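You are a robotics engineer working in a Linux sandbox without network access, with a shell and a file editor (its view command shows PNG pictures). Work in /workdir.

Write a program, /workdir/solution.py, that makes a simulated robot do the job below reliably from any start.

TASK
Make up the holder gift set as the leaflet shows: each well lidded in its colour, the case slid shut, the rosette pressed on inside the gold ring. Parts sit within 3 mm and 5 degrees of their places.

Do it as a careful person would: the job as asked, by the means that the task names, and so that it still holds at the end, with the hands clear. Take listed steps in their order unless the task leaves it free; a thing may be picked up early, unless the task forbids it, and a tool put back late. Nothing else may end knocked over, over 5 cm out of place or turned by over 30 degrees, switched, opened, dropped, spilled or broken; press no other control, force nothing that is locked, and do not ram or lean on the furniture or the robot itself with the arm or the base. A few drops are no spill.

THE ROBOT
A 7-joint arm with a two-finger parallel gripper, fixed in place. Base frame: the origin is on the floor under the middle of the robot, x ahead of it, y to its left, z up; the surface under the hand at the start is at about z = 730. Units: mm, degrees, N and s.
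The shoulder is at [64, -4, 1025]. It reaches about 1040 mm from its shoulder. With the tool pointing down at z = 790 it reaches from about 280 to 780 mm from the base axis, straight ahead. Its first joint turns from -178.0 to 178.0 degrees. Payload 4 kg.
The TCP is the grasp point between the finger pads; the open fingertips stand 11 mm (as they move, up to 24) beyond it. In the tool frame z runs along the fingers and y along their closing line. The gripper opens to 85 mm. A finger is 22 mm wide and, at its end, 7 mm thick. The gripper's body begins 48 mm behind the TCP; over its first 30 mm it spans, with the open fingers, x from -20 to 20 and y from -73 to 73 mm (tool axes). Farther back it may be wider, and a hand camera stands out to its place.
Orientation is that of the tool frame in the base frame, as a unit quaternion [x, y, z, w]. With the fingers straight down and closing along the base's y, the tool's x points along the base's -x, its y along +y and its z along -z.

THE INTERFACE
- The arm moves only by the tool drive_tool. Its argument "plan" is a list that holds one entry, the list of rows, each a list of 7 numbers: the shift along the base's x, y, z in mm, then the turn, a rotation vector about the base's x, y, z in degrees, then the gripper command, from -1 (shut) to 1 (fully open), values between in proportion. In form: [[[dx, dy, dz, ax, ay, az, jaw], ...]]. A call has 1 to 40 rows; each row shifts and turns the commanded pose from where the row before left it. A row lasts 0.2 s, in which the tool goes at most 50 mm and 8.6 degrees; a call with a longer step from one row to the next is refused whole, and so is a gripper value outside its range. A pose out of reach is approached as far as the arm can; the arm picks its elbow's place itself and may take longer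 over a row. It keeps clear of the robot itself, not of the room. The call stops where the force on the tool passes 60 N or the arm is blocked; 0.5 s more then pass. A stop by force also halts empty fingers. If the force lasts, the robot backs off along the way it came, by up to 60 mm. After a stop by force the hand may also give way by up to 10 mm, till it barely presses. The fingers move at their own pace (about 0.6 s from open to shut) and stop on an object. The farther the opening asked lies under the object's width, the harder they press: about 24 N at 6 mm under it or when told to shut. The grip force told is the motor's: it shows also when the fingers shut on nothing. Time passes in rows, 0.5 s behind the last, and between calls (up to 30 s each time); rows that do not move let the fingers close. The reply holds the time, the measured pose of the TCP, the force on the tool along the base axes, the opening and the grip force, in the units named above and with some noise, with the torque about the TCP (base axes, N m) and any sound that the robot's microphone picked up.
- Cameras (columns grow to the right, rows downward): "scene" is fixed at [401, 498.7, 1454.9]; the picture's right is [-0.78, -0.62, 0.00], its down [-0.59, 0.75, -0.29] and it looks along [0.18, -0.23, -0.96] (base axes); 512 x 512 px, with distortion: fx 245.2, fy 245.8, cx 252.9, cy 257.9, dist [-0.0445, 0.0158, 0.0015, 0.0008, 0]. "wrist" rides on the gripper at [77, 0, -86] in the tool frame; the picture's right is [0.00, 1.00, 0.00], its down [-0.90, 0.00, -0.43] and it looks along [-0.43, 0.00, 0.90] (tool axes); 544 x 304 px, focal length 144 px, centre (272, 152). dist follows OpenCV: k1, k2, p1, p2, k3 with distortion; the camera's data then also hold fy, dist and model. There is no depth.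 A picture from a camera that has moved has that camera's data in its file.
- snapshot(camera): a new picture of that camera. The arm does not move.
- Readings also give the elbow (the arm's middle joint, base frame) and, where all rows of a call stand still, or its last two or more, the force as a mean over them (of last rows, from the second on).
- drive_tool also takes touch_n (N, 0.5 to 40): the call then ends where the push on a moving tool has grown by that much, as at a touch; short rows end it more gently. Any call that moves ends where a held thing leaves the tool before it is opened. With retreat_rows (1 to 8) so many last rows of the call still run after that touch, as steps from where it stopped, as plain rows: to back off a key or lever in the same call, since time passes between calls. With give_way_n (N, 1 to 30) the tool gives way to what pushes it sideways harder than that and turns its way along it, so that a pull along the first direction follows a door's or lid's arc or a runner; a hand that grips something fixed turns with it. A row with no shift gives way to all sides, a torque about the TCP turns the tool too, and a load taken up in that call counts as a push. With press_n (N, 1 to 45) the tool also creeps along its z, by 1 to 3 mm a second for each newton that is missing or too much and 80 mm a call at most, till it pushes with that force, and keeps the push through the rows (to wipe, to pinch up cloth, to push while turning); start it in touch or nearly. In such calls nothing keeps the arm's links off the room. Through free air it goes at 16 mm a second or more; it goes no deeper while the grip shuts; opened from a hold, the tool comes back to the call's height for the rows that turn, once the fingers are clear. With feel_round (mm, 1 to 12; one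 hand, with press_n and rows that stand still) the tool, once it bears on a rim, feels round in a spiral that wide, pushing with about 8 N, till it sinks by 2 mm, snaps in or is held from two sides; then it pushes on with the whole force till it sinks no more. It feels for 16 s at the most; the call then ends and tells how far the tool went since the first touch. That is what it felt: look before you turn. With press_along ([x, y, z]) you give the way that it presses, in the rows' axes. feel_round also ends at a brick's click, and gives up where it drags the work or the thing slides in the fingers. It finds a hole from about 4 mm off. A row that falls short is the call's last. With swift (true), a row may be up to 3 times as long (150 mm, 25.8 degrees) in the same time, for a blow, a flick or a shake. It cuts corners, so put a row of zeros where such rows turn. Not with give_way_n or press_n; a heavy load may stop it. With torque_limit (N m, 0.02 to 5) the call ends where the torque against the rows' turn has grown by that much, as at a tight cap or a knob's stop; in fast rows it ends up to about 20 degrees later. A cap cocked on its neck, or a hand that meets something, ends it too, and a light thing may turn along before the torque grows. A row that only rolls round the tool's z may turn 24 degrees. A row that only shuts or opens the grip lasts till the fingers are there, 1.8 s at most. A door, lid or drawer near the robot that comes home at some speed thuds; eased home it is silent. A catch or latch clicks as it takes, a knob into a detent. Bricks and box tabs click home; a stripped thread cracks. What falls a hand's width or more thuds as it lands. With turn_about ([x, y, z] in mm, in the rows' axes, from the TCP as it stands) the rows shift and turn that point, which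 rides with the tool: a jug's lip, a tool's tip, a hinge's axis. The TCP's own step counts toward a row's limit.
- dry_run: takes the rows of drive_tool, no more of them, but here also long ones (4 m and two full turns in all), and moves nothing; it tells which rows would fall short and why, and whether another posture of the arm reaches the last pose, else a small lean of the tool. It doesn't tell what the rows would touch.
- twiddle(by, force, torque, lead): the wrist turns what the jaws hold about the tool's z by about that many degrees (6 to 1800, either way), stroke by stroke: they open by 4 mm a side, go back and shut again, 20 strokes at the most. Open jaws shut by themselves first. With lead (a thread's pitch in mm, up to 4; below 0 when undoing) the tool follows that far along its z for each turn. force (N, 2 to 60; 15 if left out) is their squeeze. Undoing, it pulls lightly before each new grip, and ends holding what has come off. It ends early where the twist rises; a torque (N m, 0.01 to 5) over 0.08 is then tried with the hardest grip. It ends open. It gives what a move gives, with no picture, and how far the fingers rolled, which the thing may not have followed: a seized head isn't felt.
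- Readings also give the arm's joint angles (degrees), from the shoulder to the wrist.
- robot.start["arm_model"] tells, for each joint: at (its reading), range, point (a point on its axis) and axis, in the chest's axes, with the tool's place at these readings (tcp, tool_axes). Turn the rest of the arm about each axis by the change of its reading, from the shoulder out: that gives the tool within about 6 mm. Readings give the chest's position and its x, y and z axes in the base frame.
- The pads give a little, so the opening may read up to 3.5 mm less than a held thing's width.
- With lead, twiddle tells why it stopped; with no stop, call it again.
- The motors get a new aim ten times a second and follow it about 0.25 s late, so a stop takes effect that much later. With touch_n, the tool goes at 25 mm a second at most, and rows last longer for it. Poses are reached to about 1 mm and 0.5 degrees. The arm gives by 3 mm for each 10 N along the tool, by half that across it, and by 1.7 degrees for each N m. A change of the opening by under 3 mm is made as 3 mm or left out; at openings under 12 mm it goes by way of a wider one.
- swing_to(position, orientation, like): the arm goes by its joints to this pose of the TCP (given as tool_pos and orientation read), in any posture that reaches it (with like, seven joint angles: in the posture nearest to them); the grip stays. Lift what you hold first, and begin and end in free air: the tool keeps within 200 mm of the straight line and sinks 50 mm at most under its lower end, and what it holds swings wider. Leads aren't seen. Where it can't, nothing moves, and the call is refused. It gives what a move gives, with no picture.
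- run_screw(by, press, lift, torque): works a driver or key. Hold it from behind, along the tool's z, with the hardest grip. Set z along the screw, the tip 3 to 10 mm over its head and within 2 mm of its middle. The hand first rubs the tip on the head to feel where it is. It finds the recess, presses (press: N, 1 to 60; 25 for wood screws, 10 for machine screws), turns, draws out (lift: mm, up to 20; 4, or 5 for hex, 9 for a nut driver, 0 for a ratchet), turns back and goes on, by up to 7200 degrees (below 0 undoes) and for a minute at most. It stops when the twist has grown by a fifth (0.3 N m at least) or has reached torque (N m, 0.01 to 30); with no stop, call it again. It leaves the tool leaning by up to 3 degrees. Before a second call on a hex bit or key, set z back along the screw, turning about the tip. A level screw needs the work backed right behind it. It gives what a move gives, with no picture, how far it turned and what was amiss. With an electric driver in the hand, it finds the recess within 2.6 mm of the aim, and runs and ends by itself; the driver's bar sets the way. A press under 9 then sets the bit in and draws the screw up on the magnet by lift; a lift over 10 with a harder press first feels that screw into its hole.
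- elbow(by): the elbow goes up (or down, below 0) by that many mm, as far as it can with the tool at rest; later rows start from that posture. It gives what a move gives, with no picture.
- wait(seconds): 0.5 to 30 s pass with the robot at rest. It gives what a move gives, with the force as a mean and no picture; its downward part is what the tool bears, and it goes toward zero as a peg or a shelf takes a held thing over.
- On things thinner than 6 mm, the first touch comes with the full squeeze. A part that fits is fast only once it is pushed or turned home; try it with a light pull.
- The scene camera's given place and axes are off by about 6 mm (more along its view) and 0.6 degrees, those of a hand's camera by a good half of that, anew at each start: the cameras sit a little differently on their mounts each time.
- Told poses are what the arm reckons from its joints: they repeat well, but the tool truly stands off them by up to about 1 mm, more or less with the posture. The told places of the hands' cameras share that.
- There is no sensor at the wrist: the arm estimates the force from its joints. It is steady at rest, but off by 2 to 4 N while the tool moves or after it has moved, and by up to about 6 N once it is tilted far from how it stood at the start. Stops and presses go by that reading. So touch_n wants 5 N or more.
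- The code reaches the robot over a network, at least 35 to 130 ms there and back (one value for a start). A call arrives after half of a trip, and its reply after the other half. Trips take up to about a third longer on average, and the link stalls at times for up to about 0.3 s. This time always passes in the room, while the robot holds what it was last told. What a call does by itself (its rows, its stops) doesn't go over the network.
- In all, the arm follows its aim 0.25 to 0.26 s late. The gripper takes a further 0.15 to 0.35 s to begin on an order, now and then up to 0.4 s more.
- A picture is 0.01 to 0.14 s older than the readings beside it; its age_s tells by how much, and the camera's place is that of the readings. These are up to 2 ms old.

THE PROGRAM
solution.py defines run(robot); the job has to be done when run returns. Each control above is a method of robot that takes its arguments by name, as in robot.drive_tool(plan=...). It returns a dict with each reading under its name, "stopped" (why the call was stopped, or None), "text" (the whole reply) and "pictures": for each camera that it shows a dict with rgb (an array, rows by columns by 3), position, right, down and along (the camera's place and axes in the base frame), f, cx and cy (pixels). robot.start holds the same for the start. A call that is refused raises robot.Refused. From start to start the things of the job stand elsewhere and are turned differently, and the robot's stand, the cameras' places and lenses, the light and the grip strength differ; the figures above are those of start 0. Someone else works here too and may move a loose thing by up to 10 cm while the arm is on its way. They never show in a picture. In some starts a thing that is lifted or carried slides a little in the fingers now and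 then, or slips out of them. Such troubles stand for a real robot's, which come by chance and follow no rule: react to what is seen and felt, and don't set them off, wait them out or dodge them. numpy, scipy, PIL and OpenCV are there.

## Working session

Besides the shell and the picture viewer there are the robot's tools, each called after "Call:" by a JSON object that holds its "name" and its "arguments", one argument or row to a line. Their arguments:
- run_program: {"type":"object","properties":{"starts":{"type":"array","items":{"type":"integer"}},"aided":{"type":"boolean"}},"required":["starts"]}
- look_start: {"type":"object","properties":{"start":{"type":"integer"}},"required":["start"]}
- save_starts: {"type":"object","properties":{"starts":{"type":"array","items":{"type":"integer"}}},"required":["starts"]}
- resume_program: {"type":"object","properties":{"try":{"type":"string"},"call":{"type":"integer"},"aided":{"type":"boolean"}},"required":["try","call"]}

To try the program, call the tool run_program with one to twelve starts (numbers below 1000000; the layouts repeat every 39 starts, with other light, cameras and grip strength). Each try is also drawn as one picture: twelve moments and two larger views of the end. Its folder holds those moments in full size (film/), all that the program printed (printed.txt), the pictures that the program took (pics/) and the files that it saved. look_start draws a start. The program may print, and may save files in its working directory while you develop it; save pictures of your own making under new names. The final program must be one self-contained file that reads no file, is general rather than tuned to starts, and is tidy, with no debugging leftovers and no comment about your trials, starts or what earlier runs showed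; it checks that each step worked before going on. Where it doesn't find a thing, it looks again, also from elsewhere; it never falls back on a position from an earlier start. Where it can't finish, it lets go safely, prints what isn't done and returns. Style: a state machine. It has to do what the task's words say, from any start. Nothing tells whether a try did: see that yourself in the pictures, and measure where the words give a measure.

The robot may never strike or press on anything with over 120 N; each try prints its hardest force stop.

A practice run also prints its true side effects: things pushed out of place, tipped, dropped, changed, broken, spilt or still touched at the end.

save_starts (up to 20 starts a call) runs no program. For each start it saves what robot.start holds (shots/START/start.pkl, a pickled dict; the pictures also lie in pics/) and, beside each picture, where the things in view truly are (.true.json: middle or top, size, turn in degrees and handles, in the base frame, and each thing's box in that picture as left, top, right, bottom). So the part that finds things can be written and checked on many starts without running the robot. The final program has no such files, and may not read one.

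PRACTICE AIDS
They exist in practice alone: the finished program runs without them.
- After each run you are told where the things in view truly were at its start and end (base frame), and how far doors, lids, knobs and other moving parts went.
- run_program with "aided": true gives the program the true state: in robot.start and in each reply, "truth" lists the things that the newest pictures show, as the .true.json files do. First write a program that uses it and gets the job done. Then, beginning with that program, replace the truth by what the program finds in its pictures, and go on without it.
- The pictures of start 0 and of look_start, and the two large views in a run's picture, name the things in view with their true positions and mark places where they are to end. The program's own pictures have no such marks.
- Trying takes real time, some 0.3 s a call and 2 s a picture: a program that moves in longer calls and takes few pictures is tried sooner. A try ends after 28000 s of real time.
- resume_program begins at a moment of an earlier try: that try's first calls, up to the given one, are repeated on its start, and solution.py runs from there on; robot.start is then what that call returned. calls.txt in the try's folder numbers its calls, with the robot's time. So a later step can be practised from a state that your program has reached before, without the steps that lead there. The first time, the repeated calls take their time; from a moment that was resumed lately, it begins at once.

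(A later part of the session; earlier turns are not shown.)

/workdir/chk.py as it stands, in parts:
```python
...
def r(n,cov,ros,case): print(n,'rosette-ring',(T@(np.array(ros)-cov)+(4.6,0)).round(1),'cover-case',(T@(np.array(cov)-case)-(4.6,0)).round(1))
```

```bash
cd /workdir && grep -n -E "print\(" solution.py | cut -c1-190; python3 -m pyflakes solution.py 2>&1 | head; cat chk.py; cat ends.py
```

```text
1438:                print("Stopped:", trouble)
1442:                print("Not done:", step.name)
python3.13: No module named pyflakes
import numpy as np
T=np.array([[1,-1],[1,1]])/2**.5
def r(n,cov,ros,case): print(n,'rosette-ring',(T@(np.array(ros)-cov)+(4.6,0)).round(1),'cover-case',(T@(np.array(cov)-case)-(4.6,0)).round(1))
"""ends.py RUN: per try, the open case before it is shut and the last picture."""
import sys, glob, json, cv2, numpy as np
rows=[]
for d in sorted(glob.glob(f'runs/{sys.argv[1]}_*')):
    js=sorted(glob.glob(d+'/pics/*_wrist.json'))
    meta=[json.load(open(j)) for j in js]
    z=np.array([m['position'][2] for m in meta])
    high=[k for k in range(len(js)) if z[k]>1085]
    # last survey -> the picture before it is the review picture
    cand=[k for k in range(1,len(js)) if z[k]>1085 and abs(z[k-1]-945)<6]
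    k=cand[-1]-1
    a=cv2.imread(js[k][:-4]+'png')[15:175,130:400]
    b=cv2.imread(js[-1][:-4]+'png')[20:150,190:355]
    a=cv2.resize(a,(405,240),interpolation=cv2.INTER_CUBIC); b=cv2.resize(b,(305,240),interpolation=cv2.INTER_CUBIC)
    t=np.hstack([a,b]); cv2.putText(t,d.split('start')[1]+' '+open(d+'/printed.txt').read()[:60].replace('\n','|'),(4,16),0,0.55,(255,255,255),2)
    rows.append(t)
if len(rows)%2: rows.append(rows[0]*0)
cv2.imwrite('ends.png',np.vstack([np.hstack(rows[i:i+2]) for i in range(0,len(rows),2)]))
```

Call:
{"name": "run_program", "arguments": {
  "starts": [8044,8045,8046,8047,8048,8049,8050,8051,8052,8053,8054,8055]
}}

```text
start 8044: the program ran to its end; ended at 699 s after 377 calls; force stops 0; side effects: none; picture: runs/104_start8044/film.png
truly, at the start (base frame, mm): waxed holder block middle [189.0, 427.0, 746.0], turned -16.0 degrees; waxed holder block middle [337.0, 531.0, 746.0], turned -118.0 degrees; waxed holder block middle [443.0, 260.0, 746.0], turned 122.0 degrees; knobbed lid middle [325.0, 274.0, 743.0], turned 149.0 degrees; knobbed lid middle [820.0, 153.0, 743.0], turned 64.0 degrees; knobbed lid middle [697.0, 145.0, 743.0], turned -131.0 degrees; knobbed lid middle [463.0, 525.0, 743.0], turned -172.0 degrees; knobbed lid middle [489.0, 149.0, 743.0], turned -46.0 degrees; knobbed lid middle [576.0, 133.0, 743.0], turned -165.0 degrees; sliding fretwork lid middle [645.0, -42.0, 752.0], turned 129.0 degrees; stick-on rosette middle [348.0, 368.0, 740.0], turned -146.0 degrees; presentation case middle [561.0, 320.0, 766.0], turned -45.0 degrees
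truly, at the end (base frame, mm): waxed holder block middle [512.0, 370.0, 752.0], turned -135.0 degrees; waxed holder block middle [610.0, 271.0, 752.0], turned 45.0 degrees; knobbed lid middle [595.0, 256.0, 775.0], turned 134.0 degrees; knobbed lid middle [497.0, 354.0, 775.0], turned 94.0 degrees; knobbed lid middle [625.0, 286.0, 775.0], turned -116.0 degrees; knobbed lid middle [527.0, 385.0, 775.0], turned -134.0 degrees; sliding fretwork lid middle [565.0, 319.0, 802.0], turned -45.0 degrees; stick-on rosette middle [560.0, 322.0, 806.0], turned 20.0 degrees; presentation case middle [561.0, 322.0, 766.0], turned -45.0 degrees; leaflet middle [713.0, 479.0, 863.0], turned -46.0 degrees

start 8045: the program ran to its end; ended at 620 s after 348 calls; force stops 0; side effects: none; picture: runs/104_start8045/film.png
truly, at the start (base frame, mm): waxed holder block middle [287.0, 379.0, 746.0], turned 173.0 degrees; waxed holder block middle [482.0, 472.0, 746.0], turned 141.0 degrees; waxed holder block middle [426.0, 184.0, 746.0], turned 48.0 degrees; knobbed lid middle [354.0, 288.0, 743.0], turned 61.0 degrees; knobbed lid middle [615.0, 55.0, 743.0], turned -82.0 degrees; knobbed lid middle [568.0, 0.0, 743.0], turned -146.0 degrees; knobbed lid middle [546.0, 186.0, 743.0], turned -43.0 degrees; knobbed lid middle [511.0, 105.0, 743.0], turned -30.0 degrees; knobbed lid middle [479.0, 369.0, 743.0], turned 69.0 degrees; sliding fretwork lid middle [807.0, -57.0, 747.0], turned -12.0 degrees; stick-on rosette middle [418.0, 429.0, 740.0], turned 100.0 degrees; wooden collar middle [206.0, 448.0, 754.0], turned -49.0 degrees; narrow ribbon reel middle [165.0, 489.0, 763.0], turned 130.0 degrees; narrow ribbon reel middle [124.0, 530.0, 763.0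], turned 130.0 degrees; presentation case middle [631.0, 250.0, 766.0], turned -45.0 degrees
truly, at the end (base frame, mm): waxed holder block middle [680.0, 199.0, 752.0], turned -135.0 degrees; waxed holder block middle [581.0, 299.0, 752.0], turned 45.0 degrees; knobbed lid middle [596.0, 315.0, 775.0], turned 45.0 degrees; knobbed lid middle [567.0, 284.0, 775.0], turned -44.0 degrees; knobbed lid middle [696.0, 214.0, 775.0], turned -27.0 degrees; knobbed lid middle [665.0, 184.0, 774.0], turned 56.0 degrees; sliding fretwork lid middle [634.0, 247.0, 802.0], turned -45.0 degrees; stick-on rosette middle [630.0, 250.0, 806.0], turned 92.0 degrees; presentation case middle [631.0, 250.0, 766.0], turned -45.0 degrees; leaflet middle [797.0, 432.0, 863.0], turned -39.0 degrees

start 8046: the program ran to its end; ended at 497 s after 287 calls; force stops 0; side effects: none; picture: runs/104_start8046/film.png
truly, at the start (base frame, mm): waxed holder block middle [210.0, 510.0, 746.0], turned -166.0 degrees; waxed holder block middle [318.0, 474.0, 746.0], turned 21.0 degrees; waxed holder block middle [323.0, 357.0, 746.0], turned 48.0 degrees; knobbed lid middle [251.0, 626.0, 743.0], turned -94.0 degrees; knobbed lid middle [408.0, 268.0, 743.0], turned 151.0 degrees; knobbed lid middle [453.0, 179.0, 743.0], turned -178.0 degrees; knobbed lid middle [602.0, 279.0, 743.0], turned 51.0 degrees; knobbed lid middle [440.0, 362.0, 743.0], turned -41.0 degrees; knobbed lid middle [495.0, 248.0, 743.0], turned 71.0 degrees; sliding fretwork lid middle [620.0, 144.0, 748.0], turned 50.0 degrees; stick-on rosette middle [361.0, 623.0, 740.0], turned -101.0 degrees; presentation case middle [525.0, 426.0, 766.0], turned -45.0 degrees
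truly, at the end (base frame, mm): waxed holder block middle [573.0, 378.0, 752.0], turned -135.0 degrees; waxed holder block middle [476.0, 477.0, 752.0], turned 45.0 degrees; knobbed lid middle [559.0, 363.0, 775.0], turned -139.0 degrees; knobbed lid middle [462.0, 460.0, 775.0], turned 141.0 degrees; knobbed lid middle [589.0, 394.0, 775.0], turned -56.0 degrees; knobbed lid middle [492.0, 491.0, 775.0], turned 85.0 degrees; sliding fretwork lid middle [528.0, 425.0, 802.0], turned -45.0 degrees; stick-on rosette middle [525.0, 427.0, 806.0], turned 89.0 degrees; presentation case middle [525.0, 427.0, 766.0], turned -45.0 degrees; leaflet middle [776.0, 573.0, 863.0], turned -46.0 degrees

start 8047: the program ran to its end; ended at 588 s after 316 calls; force stops 0; side effects: none; picture: runs/104_start8047/film.png
truly, at the start (base frame, mm): waxed holder block middle [264.0, 434.0, 746.0], turned 52.0 degrees; waxed holder block middle [296.0, 343.0, 746.0], turned 52.0 degrees; waxed holder block middle [386.0, 642.0, 746.0], turned 79.0 degrees; knobbed lid middle [355.0, 283.0, 743.0], turned -148.0 degrees; knobbed lid middle [388.0, 449.0, 743.0], turned 42.0 degrees; knobbed lid middle [485.0, 211.0, 743.0], turned -70.0 degrees; knobbed lid middle [186.0, 514.0, 743.0], turned 50.0 degrees; knobbed lid middle [469.0, 571.0, 743.0], turned 27.0 degrees; knobbed lid middle [753.0, 253.0, 743.0], turned -7.0 degrees; sliding fretwork lid middle [612.0, 33.0, 752.0], turned -45.0 degrees; stick-on rosette middle [335.0, 498.0, 740.0], turned -45.0 degrees; presentation case middle [525.0, 356.0, 766.0], turned -45.0 degrees
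truly, at the end (base frame, mm): waxed holder block middle [474.0, 405.0, 752.0], turned 45.0 degrees; waxed holder block middle [575.0, 306.0, 752.0], turned 45.0 degrees; knobbed lid middle [489.0, 421.0, 775.0], turned -147.0 degrees; knobbed lid middle [459.0, 390.0, 774.0], turned -34.0 degrees; knobbed lid middle [590.0, 321.0, 775.0], turned -71.0 degrees; knobbed lid middle [559.0, 292.0, 775.0], turned 8.0 degrees; sliding fretwork lid middle [528.0, 353.0, 802.0], turned -45.0 degrees; stick-on rosette middle [524.0, 358.0, 806.0], turned 135.0 degrees; presentation case middle [524.0, 356.0, 766.0], turned -45.0 degrees; leaflet middle [739.0, 529.0, 863.0], turned -48.0 degrees

start 8048: the program ran to its end; ended at 542 s after 306 calls; force stops 0; side effects: none; picture: runs/104_start8048/film.png
truly, at the start (base frame, mm): waxed holder block middle [446.0, 601.0, 746.0], turned -110.0 degrees; waxed holder block middle [311.0, 519.0, 746.0], turned 69.0 degrees; waxed holder block middle [423.0, 283.0, 746.0], turned 17.0 degrees; knobbed lid middle [446.0, 178.0, 743.0], turned 140.0 degrees; knobbed lid middle [497.0, 137.0, 743.0], turned -51.0 degrees; knobbed lid middle [554.0, 103.0, 743.0], turned 142.0 degrees; knobbed lid middle [480.0, 480.0, 743.0], turned 84.0 degrees; knobbed lid middle [812.0, 136.0, 743.0], turned 55.0 degrees; knobbed lid middle [553.0, 238.0, 743.0], turned 169.0 degrees; sliding fretwork lid middle [718.0, -3.0, 752.0], turned -45.0 degrees; stick-on rosette middle [282.0, 413.0, 740.0], turned -132.0 degrees
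truly, at the end (base frame, mm): waxed holder block middle [680.0, 271.0, 752.0], turned -135.0 degrees; waxed holder block middle [581.0, 370.0, 752.0], turned 45.0 degrees; knobbed lid middle [664.0, 256.0, 775.0], turned 139.0 degrees; knobbed lid middle [696.0, 286.0, 775.0], turned 156.0 degrees; knobbed lid middle [566.0, 355.0, 775.0], turned 68.0 degrees; knobbed lid middle [596.0, 386.0, 775.0], turned 170.0 degrees; sliding fretwork lid middle [634.0, 317.0, 802.0], turned -45.0 degrees; stick-on rosette middle [630.0, 321.0, 806.0], turned -125.0 degrees; presentation case middle [631.0, 321.0, 766.0], turned -45.0 degrees; leaflet middle [823.0, 522.0, 863.0], turned -53.0 degrees

start 8049: the program ran to its end; ended at 596 s after 343 calls; force stops 0; side effects: none; picture: runs/104_start8049/film.png
truly, at the start (base frame, mm): waxed holder block middle [337.0, 355.0, 746.0], turned -126.0 degrees; waxed holder block middle [181.0, 401.0, 746.0], turned 21.0 degrees; waxed holder block middle [378.0, 237.0, 746.0], turned 40.0 degrees; knobbed lid middle [471.0, 469.0, 743.0], turned -74.0 degrees; knobbed lid middle [664.0, 101.0, 743.0], turned -86.0 degrees; knobbed lid middle [525.0, 108.0, 743.0], turned 30.0 degrees; knobbed lid middle [511.0, 216.0, 743.0], turned -42.0 degrees; knobbed lid middle [443.0, 143.0, 743.0], turned -167.0 degrees; knobbed lid middle [571.0, 54.0, 743.0], turned -2.0 degrees; sliding fretwork lid middle [726.0, -93.0, 753.0], turned -50.0 degrees; stick-on rosette middle [385.0, 510.0, 740.0], turned -108.0 degrees; presentation case middle [596.0, 285.0, 766.0], turned -45.0 degrees; wooden collar middle [171.0, 484.0, 754.0], turned -49.0 degrees; narrow ribbon reel middle [130.0, 525.0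, 763.0], turned 130.0 degrees
truly, at the end (base frame, mm): waxed holder block middle [645.0, 237.0, 752.0], turned 45.0 degrees; waxed holder block middle [547.0, 335.0, 752.0], turned 45.0 degrees; knobbed lid middle [562.0, 350.0, 775.0], turned -89.0 degrees; knobbed lid middle [532.0, 320.0, 775.0], turned -56.0 degrees; knobbed lid middle [661.0, 252.0, 775.0], turned 31.0 degrees; knobbed lid middle [630.0, 221.0, 775.0], turned 28.0 degrees; sliding fretwork lid middle [600.0, 284.0, 802.0], turned -45.0 degrees; stick-on rosette middle [596.0, 287.0, 806.0], turned 82.0 degrees; presentation case middle [596.0, 286.0, 766.0], turned -45.0 degrees; leaflet middle [790.0, 460.0, 863.0], turned -41.0 degrees

start 8050: the program ran to its end; ended at 509 s after 288 calls; force stops 0; side effects: none; picture: runs/104_start8050/film.png
truly, at the start (base frame, mm): waxed holder block middle [382.0, 454.0, 746.0], turned 148.0 degrees; waxed holder block middle [210.0, 390.0, 746.0], turned 178.0 degrees; waxed holder block middle [492.0, 619.0, 746.0], turned -78.0 degrees; knobbed lid middle [307.0, 262.0, 743.0], turned -9.0 degrees; knobbed lid middle [417.0, 152.0, 743.0], turned 151.0 degrees; knobbed lid middle [748.0, 182.0, 743.0], turned -74.0 degrees; knobbed lid middle [325.0, 564.0, 743.0], turned 2.0 degrees; knobbed lid middle [430.0, 239.0, 743.0], turned 55.0 degrees; knobbed lid middle [513.0, 181.0, 743.0], turned -72.0 degrees; sliding fretwork lid middle [648.0, -3.0, 752.0], turned -45.0 degrees; stick-on rosette middle [354.0, 341.0, 740.0], turned 130.0 degrees; presentation case middle [561.0, 320.0, 766.0], turned -45.0 degrees; wooden collar middle [136.0, 519.0, 754.0], turned -49.0 degrees
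truly, at the end (base frame, mm): waxed holder block middle [511.0, 370.0, 752.0], turned -135.0 degrees; waxed holder block middle [611.0, 272.0, 752.0], turned -135.0 degrees; knobbed lid middle [596.0, 256.0, 775.0], turned -24.0 degrees; knobbed lid middle [497.0, 354.0, 775.0], turned 166.0 degrees; knobbed lid middle [626.0, 288.0, 775.0], turned 61.0 degrees; knobbed lid middle [526.0, 384.0, 775.0], turned -42.0 degrees; sliding fretwork lid middle [563.0, 318.0, 802.0], turned -45.0 degrees; stick-on rosette middle [562.0, 320.0, 806.0], turned -50.0 degrees; presentation case middle [560.0, 321.0, 766.0], turned -45.0 degrees; leaflet middle [840.0, 403.0, 863.0], turned -53.0 degrees

start 8051: the program ran to its end; ended at 499 s after 277 calls; force stops 0; side effects: none; picture: runs/104_start8051/film.png
truly, at the start (base frame, mm): waxed holder block middle [379.0, 486.0, 746.0], turned -122.0 degrees; waxed holder block middle [398.0, 243.0, 746.0], turned 29.0 degrees; waxed holder block middle [260.0, 328.0, 746.0], turned 171.0 degrees; knobbed lid middle [810.0, 14.0, 743.0], turned -45.0 degrees; knobbed lid middle [744.0, 61.0, 743.0], turned -65.0 degrees; knobbed lid middle [567.0, 21.0, 743.0], turned 124.0 degrees; knobbed lid middle [479.0, 162.0, 743.0], turned -66.0 degrees; knobbed lid middle [525.0, 101.0, 743.0], turned -32.0 degrees; knobbed lid middle [628.0, 62.0, 743.0], turned -40.0 degrees; sliding fretwork lid middle [718.0, -73.0, 752.0], turned -45.0 degrees; stick-on rosette middle [408.0, 381.0, 740.0], turned -133.0 degrees; presentation case middle [631.0, 250.0, 766.0], turned -45.0 degrees; wooden collar middle [206.0, 448.0, 754.0], turned -49.0 degrees
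truly, at the end (base frame, mm): waxed holder block middle [581.0, 299.0, 752.0], turned -135.0 degrees; waxed holder block middle [680.0, 200.0, 752.0], turned -135.0 degrees; knobbed lid middle [665.0, 185.0, 775.0], turned -30.0 degrees; knobbed lid middle [567.0, 283.0, 775.0], turned -51.0 degrees; knobbed lid middle [695.0, 215.0, 775.0], turned -33.0 degrees; knobbed lid middle [597.0, 314.0, 774.0], turned -11.0 degrees; sliding fretwork lid middle [634.0, 247.0, 802.0], turned -45.0 degrees; stick-on rosette middle [632.0, 249.0, 806.0], turned 47.0 degrees; presentation case middle [631.0, 250.0, 766.0], turned -45.0 degrees; leaflet middle [874.0, 393.0, 863.0], turned -51.0 degrees

start 8052: the program ran to its end; ended at 863 s after 463 calls; force stops 0; side effects: none; picture: runs/104_start8052/film.png
truly, at the start (base frame, mm): waxed holder block middle [590.0, 610.0, 746.0], turned -29.0 degrees; waxed holder block middle [425.0, 537.0, 746.0], turned 76.0 degrees; waxed holder block middle [392.0, 255.0, 746.0], turned -35.0 degrees; knobbed lid middle [489.0, 168.0, 743.0], turned -40.0 degrees; knobbed lid middle [351.0, 346.0, 743.0], turned -73.0 degrees; knobbed lid middle [561.0, 63.0, 743.0], turned -36.0 degrees; knobbed lid middle [500.0, 459.0, 743.0], turned -70.0 degrees; knobbed lid middle [589.0, 208.0, 743.0], turned -25.0 degrees; knobbed lid middle [618.0, 118.0, 743.0], turned 106.0 degrees; sliding fretwork lid middle [757.0, 55.0, 747.0], turned 64.0 degrees; stick-on rosette middle [342.0, 581.0, 740.0], turned -25.0 degrees; narrow ribbon reel middle [165.0, 560.0, 763.0], turned 130.0 degrees; wooden collar middle [206.0, 519.0, 754.0], turned -49.0 degrees; narrow ribbon reel middle [124.0, 601.0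, 763.0], turned 130.0 degrees; narrow ribbon reel middle [83.0, 642.0, 763.0], turned 130.0 degrees; stop peg middle [14.0, 676.0, 758.0], turned -45.0 degrees
truly, at the end (base frame, mm): waxed holder block middle [583.0, 371.0, 752.0], turned 45.0 degrees; waxed holder block middle [682.0, 272.0, 752.0], turned 45.0 degrees; knobbed lid middle [599.0, 385.0, 775.0], turned -80.0 degrees; knobbed lid middle [568.0, 355.0, 775.0], turned -88.0 degrees; knobbed lid middle [698.0, 288.0, 775.0], turned -9.0 degrees; knobbed lid middle [668.0, 257.0, 775.0], turned 116.0 degrees; sliding fretwork lid middle [636.0, 318.0, 802.0], turned -45.0 degrees; stick-on rosette middle [633.0, 321.0, 806.0], turned -26.0 degrees; presentation case middle [632.0, 322.0, 766.0], turned -45.0 degrees; leaflet middle [822.0, 407.0, 863.0], turned -49.0 degrees

start 8053: the program ran to its end; ended at 525 s after 291 calls; force stops 0; side effects: none; picture: runs/104_start8053/film.png
truly, at the start (base frame, mm): waxed holder block middle [342.0, 345.0, 746.0], turned -36.0 degrees; waxed holder block middle [313.0, 505.0, 746.0], turned -45.0 degrees; waxed holder block middle [422.0, 258.0, 746.0], turned 166.0 degrees; knobbed lid middle [518.0, 176.0, 743.0], turned -115.0 degrees; knobbed lid middle [434.0, 131.0, 743.0], turned 26.0 degrees; knobbed lid middle [552.0, 92.0, 743.0], turned -94.0 degrees; knobbed lid middle [712.0, 120.0, 743.0], turned 111.0 degrees; knobbed lid middle [433.0, 456.0, 743.0], turned -37.0 degrees; knobbed lid middle [839.0, 36.0, 743.0], turned -132.0 degrees; sliding fretwork lid middle [683.0, -38.0, 752.0], turned -45.0 degrees; stick-on rosette middle [557.0, 545.0, 740.0], turned 22.0 degrees; presentation case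 middle [596.0, 285.0, 766.0], turned -45.0 degrees
truly, at the end (base frame, mm): waxed holder block middle [646.0, 236.0, 752.0], turned 45.0 degrees; waxed holder block middle [546.0, 334.0, 752.0], turned -135.0 degrees; knobbed lid middle [562.0, 349.0, 774.0], turned -101.0 degrees; knobbed lid middle [531.0, 319.0, 775.0], turned 41.0 degrees; knobbed lid middle [662.0, 251.0, 774.0], turned -79.0 degrees; knobbed lid middle [631.0, 221.0, 775.0], turned -117.0 degrees; sliding fretwork lid middle [598.0, 282.0, 802.0], turned -45.0 degrees; stick-on rosette middle [596.0, 285.0, 806.0], turned -147.0 degrees; presentation case middle [595.0, 286.0, 766.0], turned -45.0 degrees; leaflet middle [798.0, 385.0, 863.0], turned -47.0 degrees

start 8054: the program ran to its end; ended at 506 s after 291 calls; force stops 0; side effects: none; picture: runs/104_start8054/film.png
truly, at the start (base frame, mm): waxed holder block middle [367.0, 494.0, 746.0], turned 69.0 degrees; waxed holder block middle [280.0, 342.0, 746.0], turned 27.0 degrees; waxed holder block middle [222.0, 515.0, 746.0], turned 26.0 degrees; knobbed lid middle [290.0, 239.0, 743.0], turned 17.0 degrees; knobbed lid middle [138.0, 312.0, 743.0], turned -48.0 degrees; knobbed lid middle [435.0, 93.0, 743.0], turned -25.0 degrees; knobbed lid middle [407.0, 215.0, 743.0], turned 107.0 degrees; knobbed lid middle [671.0, 215.0, 743.0], turned -60.0 degrees; knobbed lid middle [470.0, 159.0, 743.0], turned 143.0 degrees; sliding fretwork lid middle [593.0, 18.0, 743.0], turned 45.0 degrees; stick-on rosette middle [331.0, 576.0, 740.0], turned -62.0 degrees; presentation case middle [490.0, 320.0, 766.0], turned -45.0 degrees; leaflet middle [692.0, 504.0, 863.0], turned -44.0 degrees
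truly, at the end (base frame, mm): waxed holder block middle [439.0, 369.0, 752.0], turned 45.0 degrees; waxed holder block middle [488.0, 321.0, 752.0], turned 45.0 degrees; waxed holder block middle [538.0, 271.0, 752.0], turned 45.0 degrees; knobbed lid middle [454.0, 384.0, 775.0], turned 17.0 degrees; knobbed lid middle [423.0, 353.0, 775.0], turned 123.0 degrees; knobbed lid middle [554.0, 286.0, 775.0], turned -45.0 degrees; knobbed lid middle [523.0, 256.0, 775.0], turned 158.0 degrees; sliding fretwork lid middle [492.0, 318.0, 802.0], turned -45.0 degrees; stick-on rosette middle [487.0, 320.0, 806.0], turned 133.0 degrees; presentation case middle [489.0, 321.0, 766.0], turned -45.0 degrees; leaflet middle [692.0, 504.0, 863.0], turned -44.0 degrees

start 8055: the program ran to its end; ended at 532 s after 291 calls; force stops 0; side effects: none; picture: runs/104_start8055/film.png
truly, at the start (base frame, mm): waxed holder block middle [202.0, 366.0, 746.0], turned 115.0 degrees; waxed holder block middle [280.0, 281.0, 746.0], turned 72.0 degrees; waxed holder block middle [399.0, 204.0, 746.0], turned 51.0 degrees; knobbed lid middle [389.0, 83.0, 743.0], turned 112.0 degrees; knobbed lid middle [667.0, 99.0, 743.0], turned 12.0 degrees; knobbed lid middle [500.0, 0.0, 743.0], turned -53.0 degrees; knobbed lid middle [422.0, 387.0, 743.0], turned -120.0 degrees; knobbed lid middle [498.0, 128.0, 743.0], turned 116.0 degrees; knobbed lid middle [549.0, 77.0, 743.0], turned -39.0 degrees; sliding fretwork lid middle [700.0, -155.0, 751.0], turned -35.0 degrees; stick-on rosette middle [348.0, 419.0, 740.0], turned 14.0 degrees; wooden collar middle [136.0, 448.0, 754.0], turned -49.0 degrees; narrow ribbon reel middle [95.0, 489.0, 763.0],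 turned 130.0 degrees; narrow ribbon reel middle [54.0, 530.0, 763.0], turned 130.0 degrees; narrow ribbon reel middle [13.0, 571.0, 763.0], turned 130.0 degrees
truly, at the end (base frame, mm): waxed holder block middle [611.0, 201.0, 752.0], turned 45.0 degrees; waxed holder block middle [512.0, 300.0, 752.0], turned 45.0 degrees; knobbed lid middle [528.0, 315.0, 775.0], turned 127.0 degrees; knobbed lid middle [497.0, 284.0, 775.0], turned 26.0 degrees; knobbed lid middle [625.0, 217.0, 775.0], turned 116.0 degrees; knobbed lid middle [595.0, 186.0, 775.0], turned -25.0 degrees; sliding fretwork lid middle [563.0, 247.0, 802.0], turned -45.0 degrees; stick-on rosette middle [562.0, 250.0, 806.0], turned -176.0 degrees; presentation case middle [560.0, 250.0, 766.0], turned -45.0 degrees; leaflet middle [727.0, 436.0, 863.0], turned -53.0 degrees
```

```bash
cd /workdir && python3 ends.py 104 && python3 -c "
from chk import r
r(8044,(565,319),(560,322),(561,322))
r(8045,(634,247),(630,250),(631,250))
r(8046,(528,425),(525,427),(525,427))
r(8047,(528,353),(524,358),(524,356))
r(8048,(634,317),(630,321),(631,321))
r(8049,(600,284),(596,287),(596,286))
r(8050,(563,318),(562,320),(560,321))
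r(8051,(634,247),(632,249),(631,250))
r(8052,(636,318),(633,321),(632,322))
r(8053,(598,282),(596,285),(595,286))
r(8054,(492,318),(487,320),(489,321))
r(8055,(563,247),(562,250),(560,250))
"; for d in runs/104_*; do echo $d $(cat $d/printed.txt | head -3); done; ls runs/104_start8044
```

```text
8044 rosette-ring [-1.1 -1.4] cover-case [0.3 0.7]
8045 rosette-ring [-0.3 -0.7] cover-case [-0.4  0. ]
8046 rosette-ring [ 1.1 -0.7] cover-case [-1.1  0.7]
8047 rosette-ring [-1.8  0.7] cover-case [0.3 0.7]
8048 rosette-ring [-1.1  0. ] cover-case [ 0.3 -0.7]
8049 rosette-ring [-0.3 -0.7] cover-case [-0.4  1.4]
8050 rosette-ring [2.5 0.7] cover-case [-0.4  0. ]
8051 rosette-ring [1.8 0. ] cover-case [-0.4  0. ]
8052 rosette-ring [0.4 0. ] cover-case [1.1 0. ]
8053 rosette-ring [1.1 0.7] cover-case [ 0.3 -0.7]
8054 rosette-ring [-0.3 -2.1] cover-case [-0.4  0. ]
8055 rosette-ring [1.8 1.4] cover-case [-0.4  0. ]
runs/104_start8044
runs/104_start8045
runs/104_start8046
runs/104_start8047
runs/104_start8048
runs/104_start8049
runs/104_start8050
runs/104_start8051
runs/104_start8052
runs/104_start8053
runs/104_start8054
runs/104_start8055
calls.txt
film
film.png
pics
printed.txt
solution.py
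```

View /workdir/ends.png

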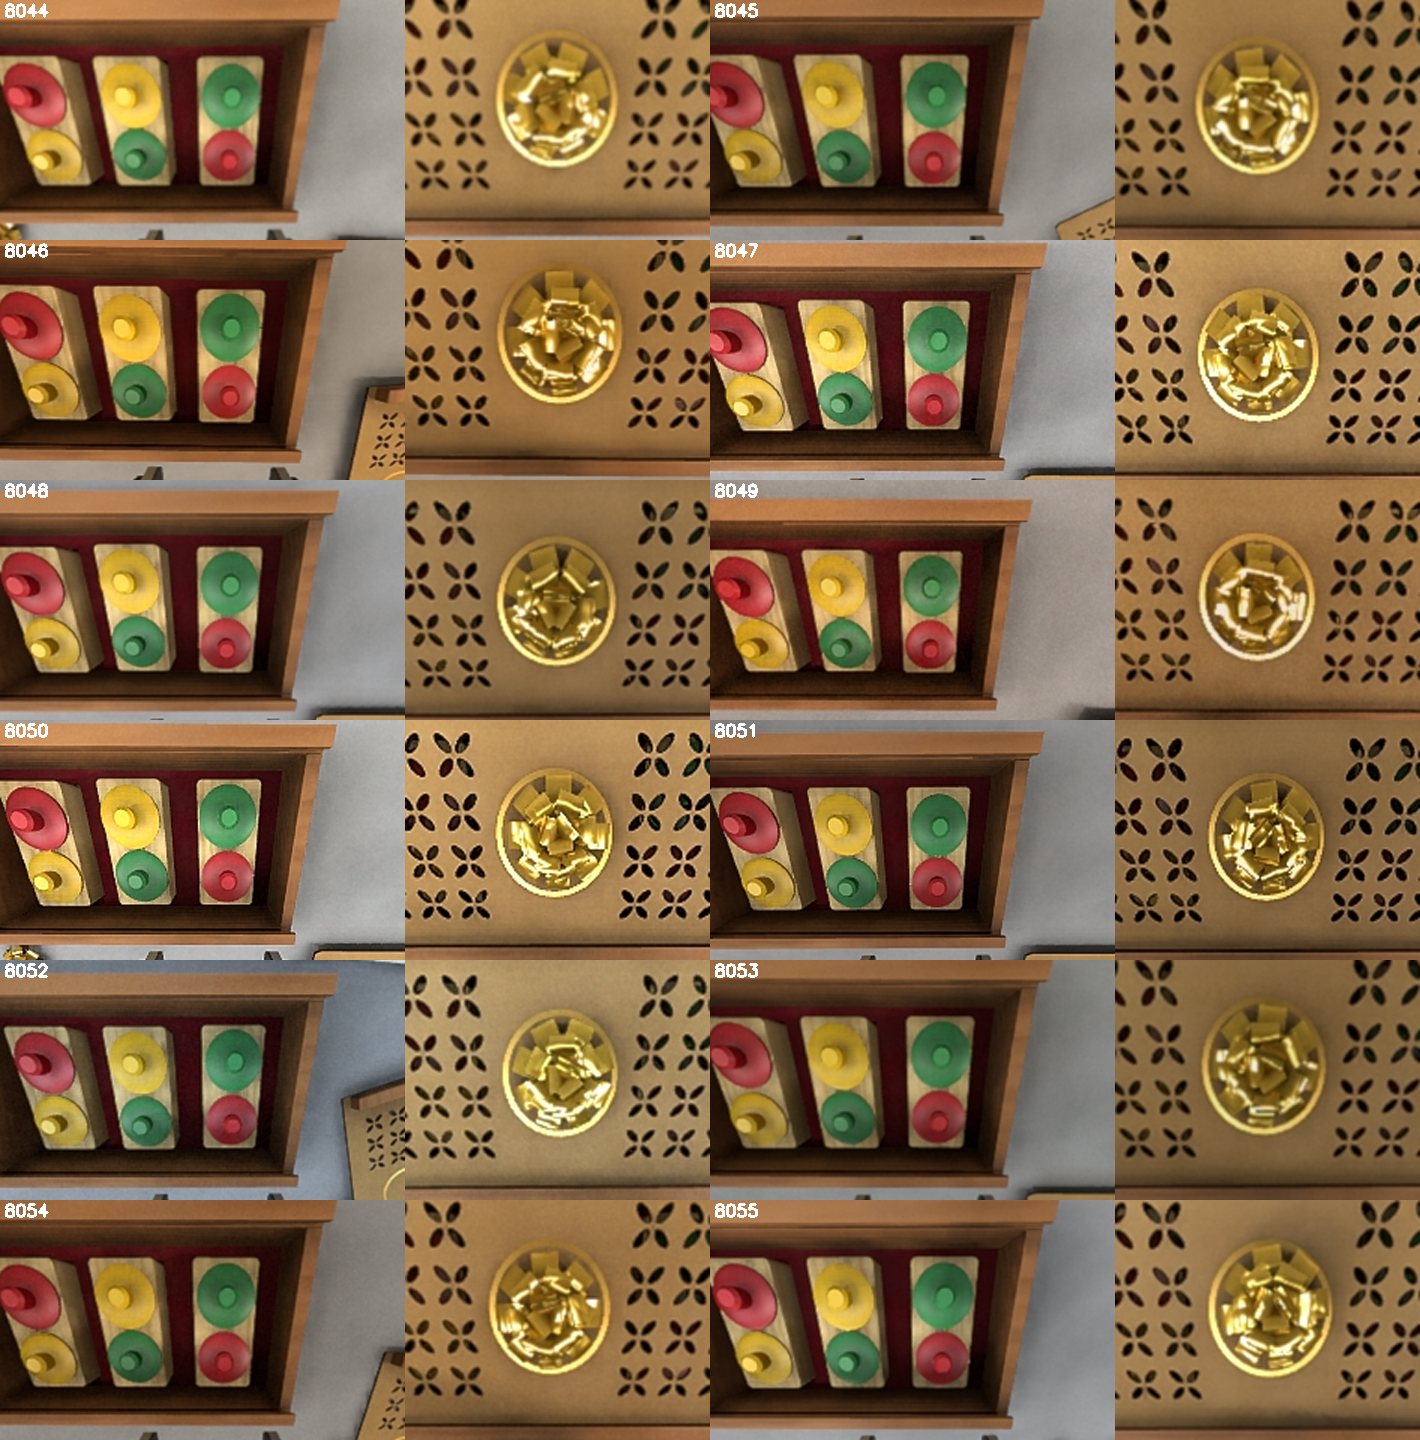

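```bash
cd /workdir && head -c 1500 runs/104_start8052/calls.txt; echo; for d in runs/104_*; do echo $d $(wc -l < $d/calls.txt) $(grep -c -i -E "thud|left the|slip|fell" $d/calls.txt); done; grep -h -o -i -E "stopped.{0,60}" runs/104_*/calls.txt | sed 's/[0-9.]\+/N/g' | sort | uniq -c | sort -rn | head
```

```text
1 1.3 s drive_tool
2 6.7 s swing_to
3 6.8 s snapshot
4 11.3 s drive_tool
5 11.5 s snapshot
6 15.1 s drive_tool
7 15.3 s snapshot
8 21.1 s drive_tool
9 21.3 s snapshot
10 24.9 s drive_tool
11 25.1 s snapshot
12 28.6 s drive_tool
13 28.8 s snapshot
14 31.6 s drive_tool
15 31.8 s snapshot
16 34.6 s drive_tool
17 34.8 s snapshot
18 47.8 s drive_tool
19 48.0 s snapshot
20 49.4 s drive_tool
21 51.8 s drive_tool
22 53.7 s drive_tool
23 55.5 s drive_tool
24 55.7 s snapshot
25 59.0 s drive_tool
26 59.1 s snapshot
27 60.2 s drive_tool
28 61.1 s drive_tool
29 64.7 s drive_tool
30 66.4 s drive_tool
31 68.2 s drive_tool
32 69.8 s drive_tool
33 70.0 s snapshot
34 72.0 s drive_tool
35 72.2 s snapshot
36 77.2 s drive_tool
37 77.3 s snapshot
38 78.7 s drive_tool
39 80.9 s drive_tool
40 82.8 s drive_tool
41 84.6 s drive_tool
42 84.8 s snapshot
43 92.4 s drive_tool
44 92.5 s snapshot
45 93.4 s drive_tool
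46 96.7 s drive_tool
47 98.5 s drive_tool
48 100.4 s drive_tool
49 102.7 s drive_tool
50 102.8 s snapshot
51 104.2 s drive_tool
52 106.6 s drive_tool
53 108.5 s drive_tool
54 110.3 s drive_tool
55 110.4 s snapshot
56 114.5 s drive_tool
57 114.7 s snapshot
58 115.8 s drive_tool
59 116.6 s drive_tool
60 120.3 s drive_tool
61 122.1 s drive_tool
62 124.0 s drive_tool
63 125.6 s drive_tool
64 125.8 s snapshot
65 128.0 s drive_tool
66 128.1 s snapshot
67 130.4 s drive_tool
68 130.5 s snapshot
69 133.6 s drive_tool
70 133.7 s snapshot
71 137.3 s drive_tool
72 137.5 s snapshot
73 142.0 s drive_tool
74 
runs/104_start8044 377 0
runs/104_start8045 348 0
runs/104_start8046 287 0
runs/104_start8047 316 0
runs/104_start8048 306 0
runs/104_start8049 343 0
runs/104_start8050 288 0
runs/104_start8051 277 0
runs/104_start8052 463 0
runs/104_start8053 291 0
runs/104_start8054 291 0
runs/104_start8055 291 0
```

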